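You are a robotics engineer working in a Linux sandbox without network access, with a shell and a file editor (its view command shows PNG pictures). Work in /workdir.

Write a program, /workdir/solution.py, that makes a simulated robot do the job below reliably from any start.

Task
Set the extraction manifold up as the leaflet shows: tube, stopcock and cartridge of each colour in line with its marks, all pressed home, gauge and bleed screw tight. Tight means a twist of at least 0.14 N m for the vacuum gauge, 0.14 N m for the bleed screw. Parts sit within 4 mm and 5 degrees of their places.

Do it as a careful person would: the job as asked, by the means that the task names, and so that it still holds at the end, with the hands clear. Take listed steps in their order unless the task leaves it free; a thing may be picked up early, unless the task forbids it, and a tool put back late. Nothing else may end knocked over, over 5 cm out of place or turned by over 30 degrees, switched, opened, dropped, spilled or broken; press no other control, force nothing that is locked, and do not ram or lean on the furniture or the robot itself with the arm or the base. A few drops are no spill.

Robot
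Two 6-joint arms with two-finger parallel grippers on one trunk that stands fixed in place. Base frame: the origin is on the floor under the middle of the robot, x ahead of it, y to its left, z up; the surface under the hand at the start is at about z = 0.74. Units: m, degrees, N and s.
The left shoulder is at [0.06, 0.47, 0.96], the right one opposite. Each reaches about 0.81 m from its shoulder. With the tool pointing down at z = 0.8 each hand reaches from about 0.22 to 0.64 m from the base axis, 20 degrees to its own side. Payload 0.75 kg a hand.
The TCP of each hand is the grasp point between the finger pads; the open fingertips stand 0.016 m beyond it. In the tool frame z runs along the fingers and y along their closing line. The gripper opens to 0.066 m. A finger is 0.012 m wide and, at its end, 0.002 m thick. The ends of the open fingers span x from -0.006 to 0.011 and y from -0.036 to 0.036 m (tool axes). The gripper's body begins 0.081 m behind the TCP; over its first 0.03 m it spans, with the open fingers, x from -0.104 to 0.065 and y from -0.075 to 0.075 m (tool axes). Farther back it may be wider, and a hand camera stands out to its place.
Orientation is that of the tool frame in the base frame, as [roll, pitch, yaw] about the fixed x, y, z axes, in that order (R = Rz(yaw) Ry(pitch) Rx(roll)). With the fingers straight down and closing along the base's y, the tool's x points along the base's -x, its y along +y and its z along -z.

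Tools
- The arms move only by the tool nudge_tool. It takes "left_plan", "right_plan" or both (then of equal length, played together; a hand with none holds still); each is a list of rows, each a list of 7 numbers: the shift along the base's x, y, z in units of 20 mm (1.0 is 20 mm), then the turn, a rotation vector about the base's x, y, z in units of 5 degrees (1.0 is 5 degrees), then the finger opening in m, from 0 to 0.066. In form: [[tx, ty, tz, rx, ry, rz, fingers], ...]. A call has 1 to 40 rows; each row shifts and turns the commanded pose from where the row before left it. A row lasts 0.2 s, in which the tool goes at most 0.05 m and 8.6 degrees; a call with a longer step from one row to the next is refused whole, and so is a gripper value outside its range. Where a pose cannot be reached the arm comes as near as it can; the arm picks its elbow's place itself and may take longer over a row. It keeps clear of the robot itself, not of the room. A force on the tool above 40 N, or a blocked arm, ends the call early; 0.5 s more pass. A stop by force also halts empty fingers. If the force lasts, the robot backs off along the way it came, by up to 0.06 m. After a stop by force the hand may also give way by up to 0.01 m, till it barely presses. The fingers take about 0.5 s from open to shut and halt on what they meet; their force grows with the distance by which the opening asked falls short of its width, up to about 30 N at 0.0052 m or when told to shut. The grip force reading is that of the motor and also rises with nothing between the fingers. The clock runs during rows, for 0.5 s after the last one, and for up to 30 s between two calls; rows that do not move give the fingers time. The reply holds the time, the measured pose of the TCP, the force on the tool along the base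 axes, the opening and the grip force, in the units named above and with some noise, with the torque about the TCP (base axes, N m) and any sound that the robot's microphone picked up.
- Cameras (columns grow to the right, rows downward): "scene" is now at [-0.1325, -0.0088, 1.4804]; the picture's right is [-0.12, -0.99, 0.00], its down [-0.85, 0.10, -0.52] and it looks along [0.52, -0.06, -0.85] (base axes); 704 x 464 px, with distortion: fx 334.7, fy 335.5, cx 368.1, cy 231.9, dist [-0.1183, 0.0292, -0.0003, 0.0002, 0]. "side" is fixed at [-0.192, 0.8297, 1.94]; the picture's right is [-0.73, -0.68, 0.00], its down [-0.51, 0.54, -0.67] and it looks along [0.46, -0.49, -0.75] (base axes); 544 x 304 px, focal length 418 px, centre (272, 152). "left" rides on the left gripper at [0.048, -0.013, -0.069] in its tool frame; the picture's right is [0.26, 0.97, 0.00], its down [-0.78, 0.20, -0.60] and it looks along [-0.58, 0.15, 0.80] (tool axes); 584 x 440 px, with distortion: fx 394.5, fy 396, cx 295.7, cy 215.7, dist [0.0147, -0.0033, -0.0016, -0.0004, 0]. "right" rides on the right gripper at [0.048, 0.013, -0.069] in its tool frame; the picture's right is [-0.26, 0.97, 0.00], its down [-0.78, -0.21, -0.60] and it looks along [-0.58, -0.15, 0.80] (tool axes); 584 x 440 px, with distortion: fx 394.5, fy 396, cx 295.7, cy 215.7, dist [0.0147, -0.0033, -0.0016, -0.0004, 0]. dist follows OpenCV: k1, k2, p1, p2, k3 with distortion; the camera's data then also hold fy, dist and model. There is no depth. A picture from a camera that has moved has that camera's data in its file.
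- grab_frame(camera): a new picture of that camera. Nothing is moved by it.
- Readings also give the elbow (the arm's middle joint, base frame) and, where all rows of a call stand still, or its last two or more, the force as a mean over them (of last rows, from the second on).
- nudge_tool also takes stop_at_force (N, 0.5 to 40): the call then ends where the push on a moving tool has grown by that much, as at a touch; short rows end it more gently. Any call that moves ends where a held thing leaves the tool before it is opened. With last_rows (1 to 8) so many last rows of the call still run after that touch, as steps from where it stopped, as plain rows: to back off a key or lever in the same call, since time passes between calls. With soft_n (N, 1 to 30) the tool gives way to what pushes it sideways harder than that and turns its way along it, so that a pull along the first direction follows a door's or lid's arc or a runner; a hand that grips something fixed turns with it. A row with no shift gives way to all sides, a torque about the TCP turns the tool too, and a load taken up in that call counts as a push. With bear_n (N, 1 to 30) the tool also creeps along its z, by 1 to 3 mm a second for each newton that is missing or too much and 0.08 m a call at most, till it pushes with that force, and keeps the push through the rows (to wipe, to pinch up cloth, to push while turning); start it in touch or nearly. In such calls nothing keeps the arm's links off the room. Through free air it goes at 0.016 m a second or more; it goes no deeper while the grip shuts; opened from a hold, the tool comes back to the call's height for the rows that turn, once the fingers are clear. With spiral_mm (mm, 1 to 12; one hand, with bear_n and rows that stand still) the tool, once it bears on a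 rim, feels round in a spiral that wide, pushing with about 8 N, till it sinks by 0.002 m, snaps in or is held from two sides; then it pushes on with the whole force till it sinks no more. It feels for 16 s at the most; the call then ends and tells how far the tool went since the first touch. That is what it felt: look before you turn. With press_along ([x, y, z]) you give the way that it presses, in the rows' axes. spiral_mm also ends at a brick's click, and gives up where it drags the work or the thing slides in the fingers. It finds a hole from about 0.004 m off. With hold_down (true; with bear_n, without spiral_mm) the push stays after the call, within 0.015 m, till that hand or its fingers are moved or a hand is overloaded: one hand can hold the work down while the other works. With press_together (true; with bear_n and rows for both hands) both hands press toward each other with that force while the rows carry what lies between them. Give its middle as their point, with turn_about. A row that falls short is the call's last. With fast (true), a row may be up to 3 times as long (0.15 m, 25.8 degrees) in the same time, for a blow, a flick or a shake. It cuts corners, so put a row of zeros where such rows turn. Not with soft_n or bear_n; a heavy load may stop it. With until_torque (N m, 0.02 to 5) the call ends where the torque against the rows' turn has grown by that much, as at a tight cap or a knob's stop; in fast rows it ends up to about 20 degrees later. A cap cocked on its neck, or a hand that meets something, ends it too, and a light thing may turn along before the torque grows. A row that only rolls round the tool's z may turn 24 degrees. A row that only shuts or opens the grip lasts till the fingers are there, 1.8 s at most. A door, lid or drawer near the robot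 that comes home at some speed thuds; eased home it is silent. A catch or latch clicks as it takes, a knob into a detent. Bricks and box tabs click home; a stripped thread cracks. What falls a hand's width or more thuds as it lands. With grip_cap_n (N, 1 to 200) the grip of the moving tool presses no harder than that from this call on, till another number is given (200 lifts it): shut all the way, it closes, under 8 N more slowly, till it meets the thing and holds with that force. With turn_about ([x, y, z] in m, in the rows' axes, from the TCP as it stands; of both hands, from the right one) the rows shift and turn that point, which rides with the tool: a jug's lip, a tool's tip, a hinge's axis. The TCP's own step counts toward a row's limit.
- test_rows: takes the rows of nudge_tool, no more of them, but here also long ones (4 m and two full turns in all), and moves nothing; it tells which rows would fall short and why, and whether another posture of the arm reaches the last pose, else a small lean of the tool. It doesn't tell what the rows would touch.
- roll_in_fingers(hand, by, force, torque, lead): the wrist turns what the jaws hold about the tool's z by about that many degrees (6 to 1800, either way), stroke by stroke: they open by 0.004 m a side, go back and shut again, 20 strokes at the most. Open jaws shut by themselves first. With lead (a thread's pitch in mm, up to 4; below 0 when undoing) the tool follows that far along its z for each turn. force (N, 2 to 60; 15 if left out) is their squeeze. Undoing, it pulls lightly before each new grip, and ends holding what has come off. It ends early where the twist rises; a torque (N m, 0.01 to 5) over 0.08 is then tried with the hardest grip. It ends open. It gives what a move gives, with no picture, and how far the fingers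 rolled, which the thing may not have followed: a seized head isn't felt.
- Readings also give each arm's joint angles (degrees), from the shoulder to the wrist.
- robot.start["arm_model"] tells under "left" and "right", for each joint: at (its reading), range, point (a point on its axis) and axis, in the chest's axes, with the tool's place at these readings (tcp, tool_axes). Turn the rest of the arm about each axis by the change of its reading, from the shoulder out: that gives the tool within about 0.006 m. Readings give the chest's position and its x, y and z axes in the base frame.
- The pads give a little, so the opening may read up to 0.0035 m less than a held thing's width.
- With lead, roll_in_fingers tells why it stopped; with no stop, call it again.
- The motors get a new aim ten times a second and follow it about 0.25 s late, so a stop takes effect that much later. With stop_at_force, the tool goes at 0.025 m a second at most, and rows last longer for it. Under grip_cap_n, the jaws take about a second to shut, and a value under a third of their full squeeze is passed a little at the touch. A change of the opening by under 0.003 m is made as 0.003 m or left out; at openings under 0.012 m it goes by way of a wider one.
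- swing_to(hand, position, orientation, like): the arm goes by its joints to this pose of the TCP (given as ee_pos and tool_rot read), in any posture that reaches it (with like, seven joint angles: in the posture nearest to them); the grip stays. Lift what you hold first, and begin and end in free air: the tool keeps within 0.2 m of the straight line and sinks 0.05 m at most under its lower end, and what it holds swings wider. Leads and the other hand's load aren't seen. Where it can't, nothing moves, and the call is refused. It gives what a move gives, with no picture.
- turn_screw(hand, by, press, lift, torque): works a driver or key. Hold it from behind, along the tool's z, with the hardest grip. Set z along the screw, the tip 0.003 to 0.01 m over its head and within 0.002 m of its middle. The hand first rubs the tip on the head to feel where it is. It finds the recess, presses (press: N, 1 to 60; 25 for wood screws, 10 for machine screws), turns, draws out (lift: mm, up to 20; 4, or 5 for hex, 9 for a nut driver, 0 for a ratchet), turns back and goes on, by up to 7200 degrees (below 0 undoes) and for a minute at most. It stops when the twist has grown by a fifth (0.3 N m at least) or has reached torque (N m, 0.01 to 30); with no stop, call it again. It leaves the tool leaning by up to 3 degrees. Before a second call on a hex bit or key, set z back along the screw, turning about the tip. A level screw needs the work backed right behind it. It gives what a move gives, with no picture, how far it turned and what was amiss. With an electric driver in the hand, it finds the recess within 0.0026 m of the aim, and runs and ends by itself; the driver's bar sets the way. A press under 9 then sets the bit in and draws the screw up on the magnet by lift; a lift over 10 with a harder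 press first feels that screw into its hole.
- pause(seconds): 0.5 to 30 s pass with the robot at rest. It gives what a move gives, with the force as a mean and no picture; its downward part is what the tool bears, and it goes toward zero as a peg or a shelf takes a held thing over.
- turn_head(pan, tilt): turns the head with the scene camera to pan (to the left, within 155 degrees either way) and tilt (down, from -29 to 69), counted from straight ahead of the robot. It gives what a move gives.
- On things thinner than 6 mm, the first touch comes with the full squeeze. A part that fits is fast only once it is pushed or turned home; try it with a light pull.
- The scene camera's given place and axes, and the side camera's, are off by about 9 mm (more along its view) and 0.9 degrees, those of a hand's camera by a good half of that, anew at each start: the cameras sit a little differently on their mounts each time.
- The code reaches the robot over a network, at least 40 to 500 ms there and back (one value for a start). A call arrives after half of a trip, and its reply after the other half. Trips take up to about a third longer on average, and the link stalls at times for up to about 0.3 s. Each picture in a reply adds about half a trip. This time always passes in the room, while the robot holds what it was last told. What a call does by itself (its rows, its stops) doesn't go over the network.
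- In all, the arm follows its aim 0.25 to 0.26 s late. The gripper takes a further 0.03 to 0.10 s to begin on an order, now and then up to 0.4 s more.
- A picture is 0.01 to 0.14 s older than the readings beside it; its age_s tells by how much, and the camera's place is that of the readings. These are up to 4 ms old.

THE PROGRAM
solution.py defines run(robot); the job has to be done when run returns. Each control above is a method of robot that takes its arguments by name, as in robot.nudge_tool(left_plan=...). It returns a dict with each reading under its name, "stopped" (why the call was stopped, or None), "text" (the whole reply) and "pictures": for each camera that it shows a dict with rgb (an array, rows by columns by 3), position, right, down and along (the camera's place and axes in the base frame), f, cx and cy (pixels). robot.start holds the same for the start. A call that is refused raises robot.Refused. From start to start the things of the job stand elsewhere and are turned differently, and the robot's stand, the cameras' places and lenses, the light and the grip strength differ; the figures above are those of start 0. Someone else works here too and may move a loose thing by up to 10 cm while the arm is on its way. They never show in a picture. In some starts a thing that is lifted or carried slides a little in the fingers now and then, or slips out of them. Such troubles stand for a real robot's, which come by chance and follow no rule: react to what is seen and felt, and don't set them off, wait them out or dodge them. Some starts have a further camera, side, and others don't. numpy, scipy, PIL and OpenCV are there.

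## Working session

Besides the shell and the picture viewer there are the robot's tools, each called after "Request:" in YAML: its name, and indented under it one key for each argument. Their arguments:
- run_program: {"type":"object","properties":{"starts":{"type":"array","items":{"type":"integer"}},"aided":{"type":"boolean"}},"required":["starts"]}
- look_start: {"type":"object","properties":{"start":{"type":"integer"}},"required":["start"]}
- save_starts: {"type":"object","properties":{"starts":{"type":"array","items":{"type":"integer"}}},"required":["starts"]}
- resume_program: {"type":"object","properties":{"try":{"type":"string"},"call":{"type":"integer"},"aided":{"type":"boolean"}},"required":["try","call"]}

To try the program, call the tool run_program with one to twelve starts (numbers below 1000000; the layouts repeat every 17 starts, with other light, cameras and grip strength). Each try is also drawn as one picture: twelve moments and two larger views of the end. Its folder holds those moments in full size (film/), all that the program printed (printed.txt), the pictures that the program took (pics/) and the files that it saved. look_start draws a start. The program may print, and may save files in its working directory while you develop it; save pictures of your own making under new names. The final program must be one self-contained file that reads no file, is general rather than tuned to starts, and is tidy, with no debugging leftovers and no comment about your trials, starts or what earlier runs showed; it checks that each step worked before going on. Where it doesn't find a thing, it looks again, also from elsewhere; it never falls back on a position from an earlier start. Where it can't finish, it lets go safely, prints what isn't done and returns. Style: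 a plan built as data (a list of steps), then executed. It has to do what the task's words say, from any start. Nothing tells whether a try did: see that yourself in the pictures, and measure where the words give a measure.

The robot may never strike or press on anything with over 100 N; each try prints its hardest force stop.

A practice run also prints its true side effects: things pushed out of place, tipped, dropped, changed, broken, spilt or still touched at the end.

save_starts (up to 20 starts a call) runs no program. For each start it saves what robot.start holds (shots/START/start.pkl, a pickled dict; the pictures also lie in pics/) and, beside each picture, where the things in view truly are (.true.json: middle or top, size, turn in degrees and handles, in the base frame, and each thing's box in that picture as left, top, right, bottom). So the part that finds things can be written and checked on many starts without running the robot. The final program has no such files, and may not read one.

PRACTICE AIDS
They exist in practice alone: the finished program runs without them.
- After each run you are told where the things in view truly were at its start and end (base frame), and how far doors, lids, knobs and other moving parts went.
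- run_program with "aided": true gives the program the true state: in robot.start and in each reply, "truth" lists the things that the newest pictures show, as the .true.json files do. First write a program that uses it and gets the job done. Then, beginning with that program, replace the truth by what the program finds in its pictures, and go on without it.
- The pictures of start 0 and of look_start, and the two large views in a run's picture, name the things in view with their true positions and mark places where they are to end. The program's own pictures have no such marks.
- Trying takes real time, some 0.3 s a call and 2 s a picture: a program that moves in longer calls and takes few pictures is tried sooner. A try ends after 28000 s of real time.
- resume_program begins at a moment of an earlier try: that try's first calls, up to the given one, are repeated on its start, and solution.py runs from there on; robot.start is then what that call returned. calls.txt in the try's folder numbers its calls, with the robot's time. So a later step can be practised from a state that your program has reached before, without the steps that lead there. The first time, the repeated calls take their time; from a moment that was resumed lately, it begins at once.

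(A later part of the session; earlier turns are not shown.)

Request:
run_program:
  starts: [103,112,113,114,115,116,117,118,119,120,121,122]

```text
start 103: the program ran to its end; ended at 1568 s after 766 calls; force stops 0; side effects: none; picture: runs/054_start103/film.png
truly, at the start (base frame, m): manifold tank middle [0.61, -0.089, 0.787], turned 119.0 degrees; tube carrier middle [0.443, 0.08, 0.782], turned -90.0 degrees; manifold lid middle [0.438, -0.398, 0.765], turned -84.0 degrees; red collection tube middle [0.55, 0.176, 0.781], turned -119.0 degrees; yellow collection tube middle [0.603, 0.273, 0.781], turned -119.0 degrees; green collection tube middle [0.532, 0.143, 0.781], turned -119.0 degrees; blue collection tube middle [0.585, 0.241, 0.781], turned -119.0 degrees; purple collection tube middle [0.567, 0.208, 0.781], turned -119.0 degrees; red stopcock middle [0.56, -0.404, 0.766], turned -77.0 degrees; red cartridge middle [0.68, 0.251, 0.781], turned -82.0 degrees; yellow stopcock middle [0.568, -0.44, 0.766], turned -77.0 degrees; yellow cartridge middle [0.696, 0.141, 0.781], turned -82.0 degrees; green stopcock middle [0.543, -0.332, 0.766], turned -77.0 degrees; green cartridge middle [0.685, 0.214, 0.781], turned -82.0 degrees; blue stopcock middle [0.577, -0.476, 0.766], turned -77.0 degrees; blue cartridge middle [0.675, 0.287, 0.781], turned -82.0 degrees
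truly, at the end (base frame, m): manifold tank middle [0.415, -0.051, 0.787], turned 91.0 degrees; tube carrier middle [0.416, -0.053, 0.788], turned -89.0 degrees; manifold lid middle [0.414, -0.059, 0.832], turned -89.0 degrees; red collection tube middle [0.414, 0.016, 0.787], turned -179.0 degrees; yellow collection tube middle [0.415, -0.019, 0.787], turned 159.0 degrees; green collection tube middle [0.416, -0.053, 0.787], turned -104.0 degrees; blue collection tube middle [0.417, -0.087, 0.787], turned -179.0 degrees; purple collection tube middle [0.417, -0.121, 0.787], turned -177.0 degrees; red stopcock middle [0.408, 0.015, 0.867], turned -88.0 degrees; red cartridge middle [0.413, 0.015, 0.914], turned -119.0 degrees; yellow stopcock middle [0.409, -0.019, 0.867], turned -88.0 degrees; yellow cartridge middle [0.413, -0.019, 0.914], turned -116.0 degrees; green stopcock middle [0.41, -0.053, 0.867], turned -88.0 degrees; green cartridge middle [0.414, -0.053, 0.914], turned -148.0 degrees; blue stopcock middle [0.41, -0.087, 0.867], turned -88.0 degrees; blue cartridge middle [0.415, -0.087, 0.914], turned -117.0 degrees
Done: find the things
Done: bring the tank within reach for the carrier
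Done: set the carrier into the tank
Done: bring the tank within reach for the tubes
Done: put the tubes into the carrier
Done: bring the tank within reach for the lid and its parts
Done: put the lid on
Done: screw the gauge in
Done: screw the bleed screw in
Done: press the stopcocks home
Done: press the cartridges home
Done: take the hands away

start 112: the program ran to its end; ended at 1523 s after 712 calls; force stops 0; side effects: none; picture: runs/054_start112/film.png
truly, at the start (base frame, m): manifold tank middle [0.459, -0.129, 0.787], turned 168.0 degrees; tube carrier middle [0.275, 0.111, 0.782], turned 76.0 degrees; manifold lid middle [0.288, -0.394, 0.765], turned -83.0 degrees; red collection tube middle [0.376, 0.154, 0.781], turned -91.0 degrees; yellow collection tube middle [0.378, 0.265, 0.781], turned -91.0 degrees; green collection tube middle [0.376, 0.117, 0.781], turned -91.0 degrees; blue collection tube middle [0.377, 0.228, 0.781], turned -91.0 degrees; purple collection tube middle [0.377, 0.191, 0.781], turned -91.0 degrees; red stopcock middle [0.394, -0.314, 0.766], turned -87.0 degrees; red cartridge middle [0.534, 0.247, 0.781], turned -75.0 degrees; yellow stopcock middle [0.395, -0.351, 0.766], turned -87.0 degrees; yellow cartridge middle [0.563, 0.14, 0.781], turned -75.0 degrees; green stopcock middle [0.39, -0.24, 0.766], turned -87.0 degrees; green cartridge middle [0.544, 0.211, 0.781], turned -75.0 degrees; blue stopcock middle [0.397, -0.388, 0.766], turned -87.0 degrees; blue cartridge middle [0.524, 0.282, 0.781], turned -75.0 degrees
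truly, at the end (base frame, m): manifold tank middle [0.295, -0.053, 0.787], turned -92.0 degrees; tube carrier middle [0.296, -0.054, 0.788], turned 88.0 degrees; manifold lid middle [0.295, -0.047, 0.832], turned 88.0 degrees; red collection tube middle [0.294, -0.122, 0.787], turned -107.0 degrees; yellow collection tube middle [0.295, -0.088, 0.787], turned -137.0 degrees; green collection tube middle [0.296, -0.054, 0.787], turned -137.0 degrees; blue collection tube middle [0.297, -0.02, 0.787], turned -137.0 degrees; purple collection tube middle [0.299, 0.015, 0.787], turned -137.0 degrees; red stopcock middle [0.296, -0.122, 0.867], turned 89.0 degrees; red cartridge middle [0.292, -0.121, 0.914], turned -63.0 degrees; yellow stopcock middle [0.298, -0.087, 0.867], turned 90.0 degrees; yellow cartridge middle [0.293, -0.088, 0.914], turned -77.0 degrees; green stopcock middle [0.299, -0.054, 0.867], turned 88.0 degrees; green cartridge middle [0.294, -0.054, 0.914], turned -107.0 degrees; blue stopcock middle [0.3, -0.02, 0.867], turned 89.0 degrees; blue cartridge middle [0.296, -0.02, 0.914], turned -107.0 degrees
Done: find the things
Done: bring the tank within reach for the carrier
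Done: set the carrier into the tank
Done: bring the tank within reach for the tubes
Done: put the tubes into the carrier
Done: bring the tank within reach for the lid and its parts
Done: put the lid on
Done: screw the gauge in
Done: screw the bleed screw in
Done: press the stopcocks home
Done: press the cartridges home
Done: take the hands away

start 113: the program ran to its end; ended at 1399 s after 709 calls; force stops 0; side effects: none; picture: runs/054_start113/film.png
truly, at the start (base frame, m): manifold tank middle [0.39, -0.026, 0.787], turned 5.0 degrees; tube carrier middle [0.44, 0.419, 0.782], turned -149.0 degrees; manifold lid middle [0.283, -0.255, 0.765], turned -95.0 degrees; red collection tube middle [0.302, 0.153, 0.781], turned -105.0 degrees; yellow collection tube middle [0.331, 0.26, 0.781], turned -105.0 degrees; green collection tube middle [0.292, 0.117, 0.781], turned -105.0 degrees; blue collection tube middle [0.321, 0.224, 0.781], turned -105.0 degrees; purple collection tube middle [0.312, 0.189, 0.781], turned -105.0 degrees; red stopcock middle [0.411, -0.302, 0.766], turned -104.0 degrees; red cartridge middle [0.557, 0.227, 0.781], turned -86.0 degrees; yellow stopcock middle [0.401, -0.337, 0.766], turned -104.0 degrees; yellow cartridge middle [0.564, 0.116, 0.781], turned -86.0 degrees; green stopcock middle [0.429, -0.23, 0.766], turned -104.0 degrees; green cartridge middle [0.56, 0.19, 0.781], turned -86.0 degrees; blue stopcock middle [0.392, -0.373, 0.766], turned -104.0 degrees; blue cartridge middle [0.555, 0.264, 0.781], turned -86.0 degrees
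truly, at the end (base frame, m): manifold tank middle [0.361, -0.04, 0.787], turned -31.0 degrees; tube carrier middle [0.361, -0.042, 0.788], turned -31.0 degrees; manifold lid middle [0.367, -0.045, 0.832], turned -31.0 degrees; red collection tube middle [0.304, -0.007, 0.787], turned -151.0 degrees; green collection tube middle [0.361, -0.043, 0.787], turned -131.0 degrees; blue collection tube middle [0.39, -0.06, 0.787], turned 164.0 degrees; purple collection tube middle [0.419, -0.078, 0.787], turned 164.0 degrees; red stopcock middle [0.302, -0.01, 0.867], turned -31.0 degrees; red cartridge middle [0.304, -0.006, 0.914], turned -122.0 degrees; yellow stopcock middle [0.331, -0.028, 0.867], turned -31.0 degrees; yellow cartridge middle [0.333, -0.025, 0.914], turned -106.0 degrees; green stopcock middle [0.36, -0.046, 0.867], turned -31.0 degrees; green cartridge middle [0.362, -0.042, 0.914], turned -77.0 degrees; blue stopcock middle [0.389, -0.063, 0.867], turned -31.0 degrees; blue cartridge middle [0.391, -0.06, 0.914], turned -107.0 degrees; purple stopcock middle [0.418, -0.081, 0.867], turned -31.0 degrees
Done: find the things
Done: bring the tank within reach for the carrier
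Done: set the carrier into the tank
Done: bring the tank within reach for the tubes
Done: put the tubes into the carrier
Done: bring the tank within reach for the lid and its parts
Done: put the lid on
Done: screw the gauge in
Done: screw the bleed screw in
Done: press the stopcocks home
Done: press the cartridges home
Done: take the hands away

start 114: the program ran to its end; ended at 1504 s after 738 calls; force stops 0; side effects: none; picture: runs/054_start114/film.png
truly, at the start (base frame, m): manifold tank middle [0.507, 0.029, 0.787], turned -110.0 degrees; tube carrier middle [0.331, 0.316, 0.782], turned -90.0 degrees; manifold lid middle [0.328, -0.173, 0.765], turned -103.0 degrees; red collection tube middle [0.455, 0.272, 0.781], turned -90.0 degrees; yellow collection tube middle [0.456, 0.383, 0.781], turned -90.0 degrees; green collection tube middle [0.455, 0.235, 0.781], turned -90.0 degrees; blue collection tube middle [0.456, 0.346, 0.781], turned -90.0 degrees; purple collection tube middle [0.456, 0.309, 0.781], turned -90.0 degrees; red stopcock middle [0.456, -0.232, 0.766], turned -89.0 degrees; red cartridge middle [0.518, 0.33, 0.781], turned -90.0 degrees; yellow stopcock middle [0.457, -0.269, 0.766], turned -89.0 degrees; yellow cartridge middle [0.517, 0.219, 0.781], turned -90.0 degrees; green stopcock middle [0.455, -0.158, 0.766], turned -89.0 degrees; green cartridge middle [0.518, 0.293, 0.781], turned -90.0 degrees; blue stopcock middle [0.458, -0.306, 0.766], turned -89.0 degrees; blue cartridge middle [0.518, 0.367, 0.781], turned -90.0 degrees
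truly, at the end (base frame, m): manifold tank middle [0.328, -0.005, 0.787], turned -90.0 degrees; tube carrier middle [0.33, -0.007, 0.788], turned -90.0 degrees; manifold lid middle [0.328, -0.012, 0.832], turned -90.0 degrees; red collection tube middle [0.33, 0.062, 0.787], turned -154.0 degrees; yellow collection tube middle [0.329, 0.027, 0.787], turned -162.0 degrees; green collection tube middle [0.33, -0.006, 0.787], turned -134.0 degrees; blue collection tube middle [0.33, -0.041, 0.787], turned -179.0 degrees; purple collection tube middle [0.33, -0.075, 0.787], turned 158.0 degrees; red stopcock middle [0.323, 0.062, 0.867], turned -90.0 degrees; red cartridge middle [0.327, 0.062, 0.914], turned -149.0 degrees; yellow stopcock middle [0.323, 0.028, 0.867], turned -88.0 degrees; yellow cartridge middle [0.328, 0.028, 0.914], turned -119.0 degrees; green stopcock middle [0.323, -0.006, 0.867], turned -91.0 degrees; green cartridge middle [0.328, -0.006, 0.914], turned -89.0 degrees; blue stopcock middle [0.323, -0.04, 0.867], turned -91.0 degrees; blue cartridge middle [0.328, -0.04, 0.914], turned -105.0 degrees
Done: find the things
Done: bring the tank within reach for the carrier
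Done: set the carrier into the tank
Done: bring the tank within reach for the tubes
Done: put the tubes into the carrier
Done: bring the tank within reach for the lid and its parts
Done: put the lid on
Done: screw the gauge in
Done: screw the bleed screw in
Done: press the stopcocks home
Done: press the cartridges home
Done: take the hands away

start 115: the program ran to its end; ended at 1506 s after 729 calls; force stops 0; side effects: none; picture: runs/054_start115/film.png
truly, at the start (base frame, m): manifold tank middle [0.481, 0.019, 0.787], turned -1.0 degrees; tube carrier middle [0.379, 0.368, 0.782], turned -100.0 degrees; manifold lid middle [0.353, -0.316, 0.765], turned -97.0 degrees; red collection tube middle [0.472, 0.263, 0.781], turned -91.0 degrees; yellow collection tube middle [0.473, 0.374, 0.781], turned -91.0 degrees; green collection tube middle [0.471, 0.226, 0.781], turned -91.0 degrees; blue collection tube middle [0.472, 0.337, 0.781], turned -91.0 degrees; purple collection tube middle [0.472, 0.3, 0.781], turned -91.0 degrees; red stopcock middle [0.445, -0.31, 0.766], turned -90.0 degrees; red cartridge middle [0.564, 0.322, 0.781], turned -89.0 degrees; yellow stopcock middle [0.445, -0.347, 0.766], turned -90.0 degrees; yellow cartridge middle [0.565, 0.211, 0.781], turned -89.0 degrees; green stopcock middle [0.445, -0.236, 0.766], turned -90.0 degrees; green cartridge middle [0.564, 0.285, 0.781], turned -89.0 degrees; blue stopcock middle [0.445, -0.384, 0.766], turned -90.0 degrees; blue cartridge middle [0.563, 0.359, 0.781], turned -89.0 degrees
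truly, at the end (base frame, m): manifold tank middle [0.324, 0.008, 0.787], turned -91.0 degrees; tube carrier middle [0.324, 0.009, 0.788], turned -92.0 degrees; manifold lid middle [0.322, 0.001, 0.832], turned -91.0 degrees; red collection tube middle [0.326, 0.077, 0.787], turned -156.0 degrees; green collection tube middle [0.324, 0.008, 0.787], turned -137.0 degrees; red stopcock middle [0.32, 0.075, 0.867], turned -92.0 degrees; red cartridge middle [0.325, 0.075, 0.914], turned -151.0 degrees; yellow stopcock middle [0.319, 0.041, 0.867], turned -87.0 degrees; yellow cartridge middle [0.324, 0.041, 0.914], turned -121.0 degrees; green stopcock middle [0.318, 0.007, 0.867], turned -92.0 degrees; green cartridge middle [0.323, 0.007, 0.914], turned -91.0 degrees; blue stopcock middle [0.317, -0.027, 0.867], turned -91.0 degrees; blue cartridge middle [0.322, -0.027, 0.914], turned -107.0 degrees; purple stopcock middle [0.317, -0.061, 0.867], turned -90.0 degrees; purple cartridge middle [0.321, -0.061, 0.914], turned -76.0 degrees; vacuum gauge middle [0.325, 0.123, 0.867], turned -17.0 degrees
Done: find the things
Trying again: the tank was not found
Done: bring the tank within reach for the carrier
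Done: set the carrier into the tank
Done: bring the tank within reach for the tubes
Done: put the tubes into the carrier
Done: bring the tank within reach for the lid and its parts
Done: put the lid on
Done: screw the gauge in
Done: screw the bleed screw in
Done: press the stopcocks home
Done: press the cartridges home
Done: take the hands away

start 116: the program ran to its end; ended at 1676 s after 717 calls; force stops 1, the hardest at 44 N; side effects: none; picture: runs/054_start116/film.png
truly, at the start (base frame, m): manifold tank middle [0.472, -0.05, 0.787], turned -177.0 degrees; tube carrier middle [0.307, 0.176, 0.782], turned -90.0 degrees; manifold lid middle [0.333, -0.305, 0.765], turned 95.0 degrees; red collection tube middle [0.464, 0.209, 0.781], turned -66.0 degrees; yellow collection tube middle [0.418, 0.311, 0.781], turned -66.0 degrees; green collection tube middle [0.479, 0.176, 0.781], turned -66.0 degrees; blue collection tube middle [0.433, 0.277, 0.781], turned -66.0 degrees; purple collection tube middle [0.448, 0.243, 0.781], turned -66.0 degrees; red stopcock middle [0.433, -0.383, 0.766], turned -89.0 degrees; red cartridge middle [0.568, 0.273, 0.781], turned -98.0 degrees; yellow stopcock middle [0.433, -0.42, 0.766], turned -89.0 degrees; yellow cartridge middle [0.552, 0.163, 0.781], turned -98.0 degrees; green stopcock middle [0.431, -0.309, 0.766], turned -89.0 degrees; green cartridge middle [0.562, 0.237, 0.781], turned -98.0 degrees; blue stopcock middle [0.434, -0.457, 0.766], turned -89.0 degrees; blue cartridge middle [0.573, 0.31, 0.781], turned -98.0 degrees
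truly, at the end (base frame, m): manifold tank middle [0.377, -0.024, 0.787], turned -67.0 degrees; tube carrier middle [0.379, -0.024, 0.788], turned -67.0 degrees; manifold lid middle [0.379, -0.03, 0.832], turned -67.0 degrees; red collection tube middle [0.352, 0.038, 0.787], turned -20.0 degrees; yellow collection tube middle [0.366, 0.007, 0.787], turned -52.0 degrees; green collection tube middle [0.379, -0.024, 0.787], turned -22.0 degrees; blue collection tube middle [0.392, -0.055, 0.787], turned -19.0 degrees; purple collection tube middle [0.405, -0.087, 0.787], turned -20.0 degrees; red stopcock middle [0.345, 0.036, 0.867], turned -67.0 degrees; red cartridge middle [0.35, 0.037, 0.914], turned -127.0 degrees; yellow stopcock middle [0.359, 0.005, 0.867], turned -71.0 degrees; yellow cartridge middle [0.363, 0.006, 0.914], turned -112.0 degrees; green stopcock middle [0.372, -0.027, 0.867], turned -68.0 degrees; green cartridge middle [0.377, -0.025, 0.914], turned -67.0 degrees; blue stopcock middle [0.385, -0.058, 0.867], turned -66.0 degrees; blue cartridge middle [0.39, -0.056, 0.914], turned -95.0 degrees
Done: find the things
Done: bring the tank within reach for the carrier
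Trying again: the carrier has moved
Done: set the carrier into the tank
Done: bring the tank within reach for the tubes
Done: put the tubes into the carrier
Done: bring the tank within reach for the lid and its parts
Done: put the lid on
Done: screw the gauge in
Done: screw the bleed screw in
Done: press the stopcocks home
Done: press the cartridges home
Done: take the hands away

start 117: the program ran to its end; ended at 1463 s after 708 calls; force stops 1, the hardest at 40 N; side effects: none; picture: runs/054_start117/film.png
truly, at the start (base frame, m): manifold tank middle [0.589, -0.06, 0.787], turned 84.0 degrees; tube carrier middle [0.326, 0.31, 0.782], turned -92.0 degrees; manifold lid middle [0.354, -0.283, 0.765], turned -93.0 degrees; red collection tube middle [0.409, 0.193, 0.781], turned -95.0 degrees; yellow collection tube middle [0.42, 0.303, 0.781], turned -95.0 degrees; green collection tube middle [0.406, 0.156, 0.781], turned -95.0 degrees; blue collection tube middle [0.416, 0.266, 0.781], turned -95.0 degrees; purple collection tube middle [0.413, 0.229, 0.781], turned -95.0 degrees; red stopcock middle [0.486, -0.346, 0.766], turned -93.0 degrees; red cartridge middle [0.554, 0.249, 0.781], turned -57.0 degrees; yellow stopcock middle [0.484, -0.383, 0.766], turned -93.0 degrees; yellow cartridge middle [0.614, 0.155, 0.781], turned -57.0 degrees; green stopcock middle [0.49, -0.272, 0.766], turned -93.0 degrees; green cartridge middle [0.574, 0.218, 0.781], turned -57.0 degrees; blue stopcock middle [0.482, -0.42, 0.766], turned -93.0 degrees; blue cartridge middle [0.534, 0.28, 0.781], turned -57.0 degrees
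truly, at the end (base frame, m): manifold tank middle [0.398, -0.012, 0.787], turned 121.0 degrees; tube carrier middle [0.399, -0.013, 0.788], turned -59.0 degrees; manifold lid middle [0.402, -0.018, 0.832], turned -59.0 degrees; red collection tube middle [0.363, 0.046, 0.787], turned -122.0 degrees; yellow collection tube middle [0.381, 0.016, 0.787], turned -133.0 degrees; green collection tube middle [0.399, -0.013, 0.787], turned -87.0 degrees; blue collection tube middle [0.416, -0.043, 0.787], turned -86.0 degrees; purple collection tube middle [0.434, -0.072, 0.787], turned -127.0 degrees; red stopcock middle [0.36, 0.044, 0.867], turned -58.0 degrees; red cartridge middle [0.364, 0.046, 0.914], turned -88.0 degrees; yellow stopcock middle [0.377, 0.014, 0.867], turned -60.0 degrees; yellow cartridge middle [0.382, 0.016, 0.914], turned -89.0 degrees; green stopcock middle [0.395, -0.015, 0.867], turned -60.0 degrees; green cartridge middle [0.399, -0.013, 0.914], turned -74.0 degrees; blue stopcock middle [0.412, -0.044, 0.867], turned -59.0 degrees; blue cartridge middle [0.416, -0.042, 0.914], turned -120.0 degrees
Done: find the things
Done: bring the tank within reach for the carrier
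Done: set the carrier into the tank
Done: bring the tank within reach for the tubes
Done: put the tubes into the carrier
Done: bring the tank within reach for the lid and its parts
Done: put the lid on
Done: screw the gauge in
Done: screw the bleed screw in
Done: press the stopcocks home
Done: press the cartridges home
Done: take the hands away

start 118: the program ran to its end; ended at 1433 s after 726 calls; force stops 0; side effects: none; picture: runs/054_start118/film.png
truly, at the start (base frame, m): manifold tank middle [0.526, 0.0, 0.787], turned -43.0 degrees; tube carrier middle [0.334, 0.295, 0.782], turned -87.0 degrees; manifold lid middle [0.318, -0.368, 0.765], turned -93.0 degrees; red collection tube middle [0.42, 0.216, 0.781], turned -87.0 degrees; yellow collection tube middle [0.414, 0.327, 0.781], turned -87.0 degrees; green collection tube middle [0.423, 0.179, 0.781], turned -87.0 degrees; blue collection tube middle [0.416, 0.29, 0.781], turned -87.0 degrees; purple collection tube middle [0.418, 0.253, 0.781], turned -87.0 degrees; red stopcock middle [0.46, -0.288, 0.766], turned -121.0 degrees; red cartridge middle [0.523, 0.279, 0.781], turned -94.0 degrees; yellow stopcock middle [0.442, -0.32, 0.766], turned -121.0 degrees; yellow cartridge middle [0.516, 0.168, 0.781], turned -94.0 degrees; green stopcock middle [0.498, -0.225, 0.766], turned -121.0 degrees; green cartridge middle [0.521, 0.242, 0.781], turned -94.0 degrees; blue stopcock middle [0.423, -0.352, 0.766], turned -121.0 degrees; blue cartridge middle [0.526, 0.316, 0.781], turned -94.0 degrees
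truly, at the end (base frame, m): manifold tank middle [0.334, 0.005, 0.787], turned -83.0 degrees; tube carrier middle [0.335, 0.007, 0.788], turned -83.0 degrees; manifold lid middle [0.334, -0.002, 0.832], turned -83.0 degrees; red collection tube middle [0.326, 0.074, 0.787], turned -129.0 degrees; yellow collection tube middle [0.331, 0.04, 0.787], turned -145.0 degrees; green collection tube middle [0.335, 0.007, 0.787], turned -128.0 degrees; blue collection tube middle [0.339, -0.027, 0.787], turned -128.0 degrees; purple collection tube middle [0.344, -0.061, 0.787], turned -113.0 degrees; red stopcock middle [0.321, 0.071, 0.867], turned -84.0 degrees; red cartridge middle [0.326, 0.071, 0.914], turned -143.0 degrees; yellow stopcock middle [0.325, 0.037, 0.867], turned -81.0 degrees; yellow cartridge middle [0.329, 0.037, 0.914], turned -128.0 degrees; green stopcock middle [0.329, 0.003, 0.867], turned -82.0 degrees; green cartridge middle [0.333, 0.004, 0.914], turned -83.0 degrees; blue stopcock middle [0.333, -0.03, 0.867], turned -83.0 degrees; blue cartridge middle [0.338, -0.03, 0.914], turned -112.0 degrees
Done: find the things
Done: bring the tank within reach for the carrier
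Done: set the carrier into the tank
Done: bring the tank within reach for the tubes
Done: put the tubes into the carrier
Done: bring the tank within reach for the lid and its parts
Done: put the lid on
Done: screw the gauge in
Done: screw the bleed screw in
Done: press the stopcocks home
Done: press the cartridges home
Done: take the hands away

start 119: the program ran to its end; ended at 1376 s after 724 calls; force stops 0; side effects: none; picture: runs/054_start119/film.png
truly, at the start (base frame, m): manifold tank middle [0.427, -0.066, 0.787], turned -105.0 degrees; tube carrier middle [0.434, 0.249, 0.782], turned -80.0 degrees; manifold lid middle [0.406, -0.397, 0.765], turned -91.0 degrees; red collection tube middle [0.574, 0.169, 0.781], turned -76.0 degrees; yellow collection tube middle [0.547, 0.277, 0.781], turned -76.0 degrees; green collection tube middle [0.582, 0.133, 0.781], turned -76.0 degrees; blue collection tube middle [0.556, 0.241, 0.781], turned -76.0 degrees; purple collection tube middle [0.565, 0.205, 0.781], turned -76.0 degrees; red stopcock middle [0.56, -0.278, 0.766], turned -90.0 degrees; red cartridge middle [0.666, 0.256, 0.781], turned -86.0 degrees; yellow stopcock middle [0.56, -0.315, 0.766], turned -90.0 degrees; yellow cartridge middle [0.673, 0.146, 0.781], turned -86.0 degrees; green stopcock middle [0.56, -0.204, 0.766], turned -90.0 degrees; green cartridge middle [0.668, 0.219, 0.781], turned -86.0 degrees; blue stopcock middle [0.561, -0.352, 0.766], turned -90.0 degrees; blue cartridge middle [0.664, 0.293, 0.781], turned -86.0 degrees
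truly, at the end (base frame, m): manifold tank middle [0.367, -0.037, 0.787], turned -85.0 degrees; tube carrier middle [0.369, -0.038, 0.788], turned -85.0 degrees; manifold lid middle [0.366, -0.042, 0.832], turned -85.0 degrees; red collection tube middle [0.363, 0.03, 0.787], turned -55.0 degrees; yellow collection tube middle [0.366, -0.004, 0.787], turned -147.0 degrees; green collection tube middle [0.369, -0.038, 0.787], turned -113.0 degrees; blue collection tube middle [0.371, -0.072, 0.787], turned -111.0 degrees; purple collection tube middle [0.375, -0.106, 0.787], turned -113.0 degrees; red stopcock middle [0.356, 0.031, 0.867], turned -85.0 degrees; red cartridge middle [0.36, 0.031, 0.914], turned -130.0 degrees; yellow stopcock middle [0.359, -0.003, 0.867], turned -86.0 degrees; yellow cartridge middle [0.363, -0.003, 0.914], turned -114.0 degrees; green stopcock middle [0.361, -0.037, 0.867], turned -86.0 degrees; green cartridge middle [0.366, -0.037, 0.914], turned -145.0 degrees; blue stopcock middle [0.364, -0.071, 0.867], turned -84.0 degrees; blue cartridge middle [0.369, -0.07, 0.914], turned -115.0 degrees
Done: find the things
Done: bring the tank within reach for the carrier
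Done: set the carrier into the tank
Done: bring the tank within reach for the tubes
Done: put the tubes into the carrier
Done: bring the tank within reach for the lid and its parts
Done: put the lid on
Done: screw the gauge in
Done: screw the bleed screw in
Done: press the stopcocks home
Done: press the cartridges home
Done: take the hands away

start 120: the program ran to its end; ended at 1572 s after 791 calls; force stops 1, the hardest at 44 N; side effects: none; picture: runs/054_start120/film.png
truly, at the start (base frame, m): manifold tank middle [0.61, -0.09, 0.787], turned 119.0 degrees; tube carrier middle [0.443, 0.08, 0.782], turned -90.0 degrees; manifold lid middle [0.438, -0.398, 0.765], turned -84.0 degrees; red collection tube middle [0.55, 0.176, 0.781], turned -119.0 degrees; yellow collection tube middle [0.603, 0.273, 0.781], turned -119.0 degrees; green collection tube middle [0.532, 0.143, 0.781], turned -119.0 degrees; blue collection tube middle [0.585, 0.24, 0.781], turned -119.0 degrees; purple collection tube middle [0.568, 0.208, 0.781], turned -119.0 degrees; red stopcock middle [0.56, -0.404, 0.766], turned -77.0 degrees; red cartridge middle [0.68, 0.251, 0.781], turned -82.0 degrees; yellow stopcock middle [0.568, -0.44, 0.766], turned -77.0 degrees; yellow cartridge middle [0.696, 0.141, 0.781], turned -82.0 degrees; green stopcock middle [0.543, -0.332, 0.766], turned -77.0 degrees; green cartridge middle [0.685, 0.214, 0.781], turned -82.0 degrees; blue stopcock middle [0.576, -0.476, 0.766], turned -77.0 degrees; blue cartridge middle [0.675, 0.287, 0.781], turned -82.0 degrees
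truly, at the end (base frame, m): manifold tank middle [0.425, -0.02, 0.787], turned 92.0 degrees; tube carrier middle [0.426, -0.021, 0.788], turned -88.0 degrees; manifold lid middle [0.424, -0.027, 0.832], turned -88.0 degrees; red collection tube middle [0.424, 0.047, 0.787], turned -151.0 degrees; yellow collection tube middle [0.426, 0.013, 0.787], turned 166.0 degrees; green collection tube middle [0.427, -0.021, 0.787], turned -177.0 degrees; blue collection tube middle [0.428, -0.056, 0.787], turned -103.0 degrees; purple collection tube middle [0.429, -0.089, 0.787], turned -176.0 degrees; red stopcock middle [0.417, 0.047, 0.867], turned -88.0 degrees; red cartridge middle [0.422, 0.047, 0.914], turned -102.0 degrees; yellow stopcock middle [0.418, 0.013, 0.867], turned -88.0 degrees; yellow cartridge middle [0.423, 0.013, 0.914], turned -103.0 degrees; green stopcock middle [0.42, -0.021, 0.867], turned -88.0 degrees; green cartridge middle [0.425, -0.021, 0.914], turned -148.0 degrees; blue stopcock middle [0.421, -0.055, 0.867], turned -87.0 degrees; blue cartridge middle [0.426, -0.055, 0.914], turned -117.0 degrees
Done: find the things
Done: bring the tank within reach for the carrier
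Done: set the carrier into the tank
Done: bring the tank within reach for the tubes
Done: put the tubes into the carrier
Done: bring the tank within reach for the lid and its parts
Done: put the lid on
Done: screw the gauge in
Done: screw the bleed screw in
Done: press the stopcocks home
Done: press the cartridges home
Done: take the hands away

start 121: the program ran to its end; ended at 1569 s after 772 calls; force stops 4, the hardest at 40 N; side effects: none; picture: runs/054_start121/film.png
truly, at the start (base frame, m): manifold tank middle [0.387, -0.079, 0.787], turned -160.0 degrees; tube carrier middle [0.265, 0.291, 0.782], turned -86.0 degrees; manifold lid middle [0.296, -0.337, 0.765], turned -88.0 degrees; red collection tube middle [0.419, 0.253, 0.781], turned -63.0 degrees; yellow collection tube middle [0.37, 0.352, 0.781], turned -63.0 degrees; green collection tube middle [0.436, 0.22, 0.781], turned -63.0 degrees; blue collection tube middle [0.386, 0.319, 0.781], turned -63.0 degrees; purple collection tube middle [0.403, 0.286, 0.781], turned -63.0 degrees; red stopcock middle [0.41, -0.357, 0.766], turned -96.0 degrees; red cartridge middle [0.515, 0.328, 0.781], turned -87.0 degrees; yellow stopcock middle [0.405, -0.394, 0.766], turned -96.0 degrees; yellow cartridge middle [0.521, 0.217, 0.781], turned -87.0 degrees; green stopcock middle [0.418, -0.283, 0.766], turned -96.0 degrees; green cartridge middle [0.517, 0.291, 0.781], turned -87.0 degrees; blue stopcock middle [0.401, -0.431, 0.766], turned -96.0 degrees; blue cartridge middle [0.513, 0.365, 0.781], turned -87.0 degrees
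truly, at the end (base frame, m): manifold tank middle [0.292, -0.027, 0.787], turned -91.0 degrees; tube carrier middle [0.293, -0.028, 0.788], turned -91.0 degrees; manifold lid middle [0.291, -0.033, 0.832], turned -90.0 degrees; red collection tube middle [0.294, 0.04, 0.787], turned -118.0 degrees; yellow collection tube middle [0.294, 0.006, 0.787], turned -136.0 degrees; green collection tube middle [0.294, -0.029, 0.787], turned -117.0 degrees; blue collection tube middle [0.293, -0.062, 0.787], turned -107.0 degrees; purple collection tube middle [0.293, -0.096, 0.787], turned -80.0 degrees; red stopcock middle [0.287, 0.041, 0.867], turned -91.0 degrees; red cartridge middle [0.292, 0.041, 0.914], turned -150.0 degrees; yellow stopcock middle [0.287, 0.007, 0.867], turned -91.0 degrees; yellow cartridge middle [0.291, 0.006, 0.914], turned -120.0 degrees; green stopcock middle [0.286, -0.027, 0.867], turned -91.0 degrees; green cartridge middle [0.291, -0.027, 0.914], turned -90.0 degrees; blue stopcock middle [0.286, -0.061, 0.867], turned -91.0 degrees; blue cartridge middle [0.291, -0.062, 0.914], turned -105.0 degrees
Done: find the things
Done: bring the tank within reach for the carrier
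Done: set the carrier into the tank
Done: bring the tank within reach for the tubes
Done: put the tubes into the carrier
Done: bring the tank within reach for the lid and its parts
Trying again: the lid has slipped out of the fingers
Done: put the lid on
Done: screw the gauge in
Done: screw the bleed screw in
Done: press the stopcocks home
Done: press the cartridges home
Done: take the hands away

start 122: the program ran to its end; ended at 1029 s after 732 calls; force stops 0; side effects: wj tube yellow is still touched; picture: runs/054_start122/film.png
truly, at the start (base frame, m): manifold tank middle [0.423, 0.066, 0.787], turned 169.0 degrees; tube carrier middle [0.314, 0.318, 0.782], turned -91.0 degrees; manifold lid middle [0.345, -0.202, 0.765], turned 80.0 degrees; red collection tube middle [0.409, 0.211, 0.781], turned -92.0 degrees; yellow collection tube middle [0.414, 0.322, 0.781], turned -92.0 degrees; green collection tube middle [0.408, 0.174, 0.781], turned -92.0 degrees; blue collection tube middle [0.412, 0.285, 0.781], turned -92.0 degrees; purple collection tube middle [0.411, 0.248, 0.781], turned -92.0 degrees; red stopcock middle [0.473, -0.22, 0.766], turned -88.0 degrees; red cartridge middle [0.547, 0.323, 0.781], turned -102.0 degrees; yellow stopcock middle [0.475, -0.257, 0.766], turned -88.0 degrees; yellow cartridge middle [0.524, 0.214, 0.781], turned -102.0 degrees; green stopcock middle [0.471, -0.146, 0.766], turned -88.0 degrees; green cartridge middle [0.539, 0.287, 0.781], turned -102.0 degrees; blue stopcock middle [0.476, -0.294, 0.766], turned -88.0 degrees; blue cartridge middle [0.555, 0.359, 0.781], turned -102.0 degrees
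truly, at the end (base frame, m): manifold tank middle [0.449, 0.016, 0.787], turned -126.0 degrees; tube carrier middle [0.449, 0.014, 0.788], turned -126.0 degrees; manifold lid middle [0.586, -0.399, 0.765], turned 30.0 degrees; red collection tube middle [0.488, 0.069, 0.787], turned -65.0 degrees; yellow collection tube middle [0.281, 0.468, 1.026], turned -91.0 degrees; green collection tube middle [0.408, 0.174, 0.781], turned -92.0 degrees; blue collection tube middle [0.413, 0.286, 0.781], turned -105.0 degrees; purple collection tube middle [0.409, -0.042, 0.787], turned -83.0 degrees; red stopcock middle [0.473, -0.22, 0.766], turned -88.0 degrees; red cartridge middle [0.547, 0.323, 0.781], turned -102.0 degrees; yellow stopcock middle [0.475, -0.257, 0.766], turned -88.0 degrees; yellow cartridge middle [0.524, 0.214, 0.781], turned -102.0 degrees; green stopcock middle [0.471, -0.146, 0.766], turned -88.0 degrees; green cartridge middle [0.539, 0.287, 0.781], turned -102.0 degrees; blue stopcock middle [0.476, -0.294, 0.766], turned -88.0 degrees; blue cartridge middle [0.555, 0.359, 0.781], turned -102.0 degrees
Done: find the things
Done: bring the tank within reach for the carrier
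Done: set the carrier into the tank
Done: bring the tank within reach for the tubes
Trying again: the yellow tube does not go into its hole
Trying again: the yellow tube does not go into its hole
Trying again: the yellow tube does not go into its hole
Trying again: the yellow tube does not go into its hole
Trying again: the yellow tube does not go into its hole
Trying again: the yellow tube does not go into its hole
Trying again: the yellow tube does not go into its hole
Trying again: the yellow tube does not go into its hole
Trying again: the left hand does not get into line with the carrier
Trying again: the left hand does not get into line with the carrier
Trying again: the left hand does not get into line with the carrier
Trying again: the left hand does not get into line with the carrier
Giving up: the left hand does not get into line with the carrier. Not done: put the tubes into the carrier; bring the tank within reach for the lid and its parts; put the lid on; screw the gauge in; screw the bleed screw in; press the stopcocks home; press the cartridges home
```

View /workdir/runs/054_start122/film.png

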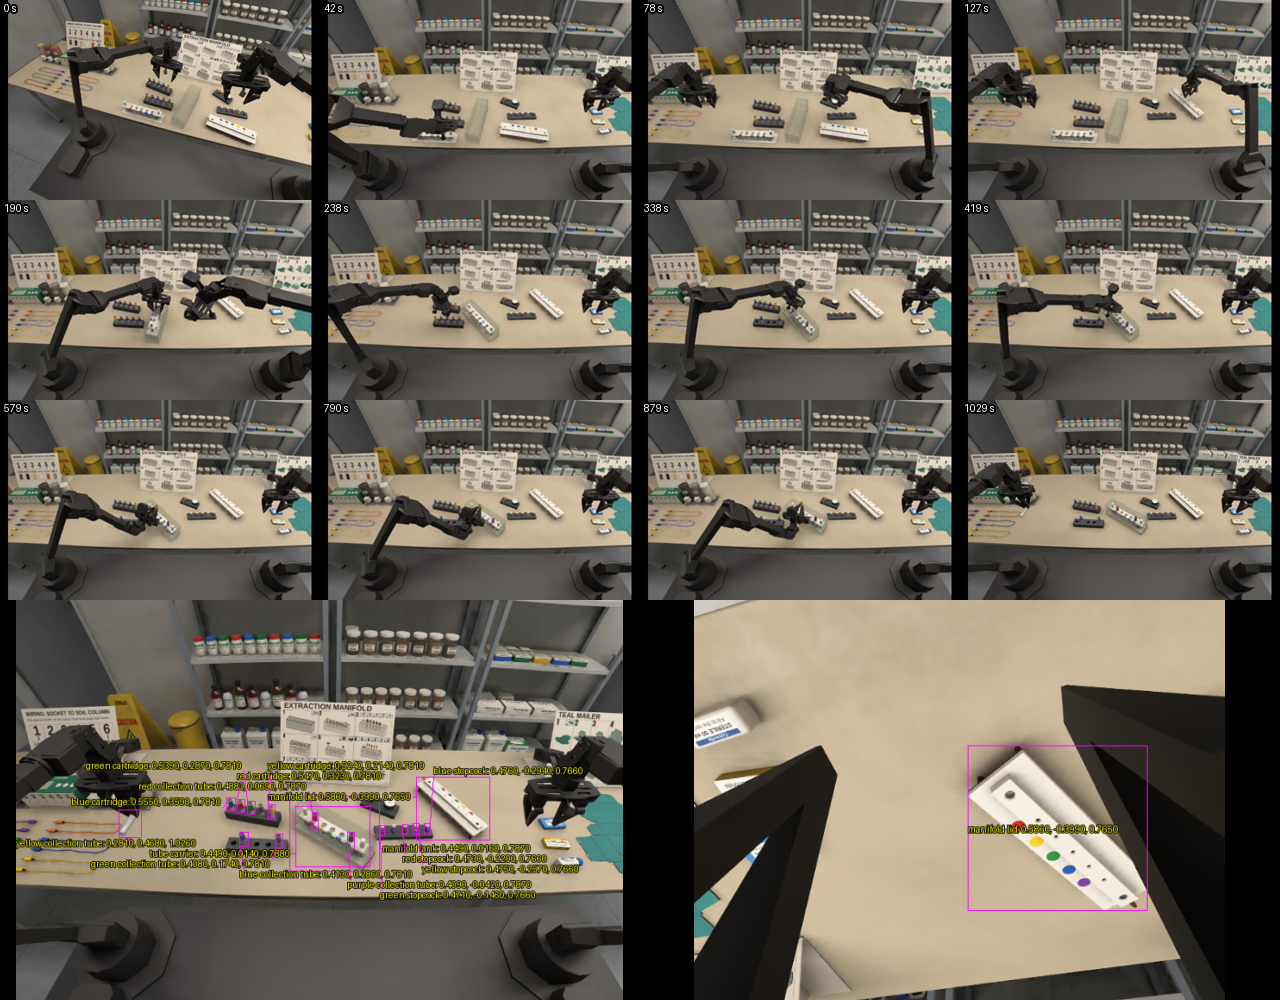

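```bash
cd /workdir/runs/054_start122; ls; ls pics | wc -l; ls pics | head -5; sed -n '100,215p' calls.txt | cut -c1-170
```

```text
calls.txt
film
film.png
pics
printed.txt
solution.py
546
000_left.json
000_left.png
000_right.json
000_right.png
000_scene.json
100 237.6 s nudge_tool
101 237.7 s grab_frame
102 240.4 s nudge_tool
103 240.5 s grab_frame
104 242.3 s nudge_tool
105 243.5 s nudge_tool
106 243.6 s grab_frame
107 244.7 s nudge_tool
108 246.8 s nudge_tool
109 246.9 s grab_frame
110 249.6 s nudge_tool
111 249.6 s grab_frame
112 252.6 s nudge_tool
113 252.6 s grab_frame
114 254.1 s nudge_tool
115 255.3 s nudge_tool
116 255.3 s grab_frame
117 257.0 s nudge_tool
118 257.1 s grab_frame
119 259.7 s nudge_tool
120 259.8 s grab_frame
121 260.8 s nudge_tool
122 261.8 s nudge_tool
123 263.3 s nudge_tool
124 263.4 s grab_frame
125 265.1 s nudge_tool
126 269.0 s nudge_tool
127 269.1 s grab_frame
128 271.6 s nudge_tool
129 271.6 s grab_frame
130 273.5 s nudge_tool
131 274.7 s nudge_tool
132 275.8 s nudge_tool
133 275.9 s grab_frame
134 277.0 s nudge_tool
135 279.1 s nudge_tool
136 279.2 s grab_frame
137 283.1 s nudge_tool
138 283.1 s grab_frame
139 286.2 s nudge_tool
140 286.2 s grab_frame
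141 287.7 s nudge_tool
142 287.8 s grab_frame
143 289.7 s nudge_tool
144 289.8 s grab_frame
145 292.4 s nudge_tool
146 292.5 s grab_frame
147 293.5 s nudge_tool
148 294.5 s nudge_tool
149 296.3 s nudge_tool
150 296.3 s grab_frame
151 298.1 s nudge_tool
152 303.2 s nudge_tool
153 304.3 s nudge_tool
154 304.4 s grab_frame
155 307.1 s nudge_tool
156 307.2 s grab_frame
157 309.0 s nudge_tool
158 309.1 s grab_frame
159 310.1 s nudge_tool
160 312.3 s nudge_tool
161 312.4 s grab_frame
162 316.2 s nudge_tool
163 316.3 s grab_frame
164 319.7 s nudge_tool
165 319.8 s grab_frame
166 321.3 s nudge_tool
167 321.4 s grab_frame
168 323.1 s nudge_tool
169 323.2 s grab_frame
170 324.7 s nudge_tool
171 325.9 s nudge_tool
172 327.0 s nudge_tool
173 328.2 s nudge_tool
174 329.4 s nudge_tool
175 329.4 s grab_frame
176 331.4 s nudge_tool
177 331.5 s grab_frame
178 333.0 s nudge_tool
179 334.1 s nudge_tool
180 334.2 s grab_frame
181 336.0 s nudge_tool
182 336.0 s grab_frame
183 337.5 s nudge_tool
184 338.7 s nudge_tool
185 338.8 s grab_frame
186 340.7 s nudge_tool
187 340.8 s grab_frame
188 343.7 s nudge_tool
189 343.7 s grab_frame
190 346.4 s nudge_tool
191 347.6 s nudge_tool
192 348.8 s nudge_tool
193 349.9 s nudge_tool
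194 351.1 s nudge_tool
195 351.2 s grab_frame
196 352.6 s nudge_tool
197 352.6 s grab_frame
198 354.6 s nudge_tool
199 354.6 s grab_frame
200 357.4 s nudge_tool
201 357.4 s grab_frame
202 360.1 s nudge_tool
203 361.9 s nudge_tool
204 363.0 s nudge_tool
205 363.1 s grab_frame
206 364.5 s nudge_tool
207 364.5 s grab_frame
208 365.9 s nudge_tool
209 366.0 s grab_frame
210 367.8 s nudge_tool
211 367.8 s grab_frame
212 370.7 s nudge_tool
213 370.8 s grab_frame
214 373.3 s nudge_tool
215 374.4 s nudge_tool
```

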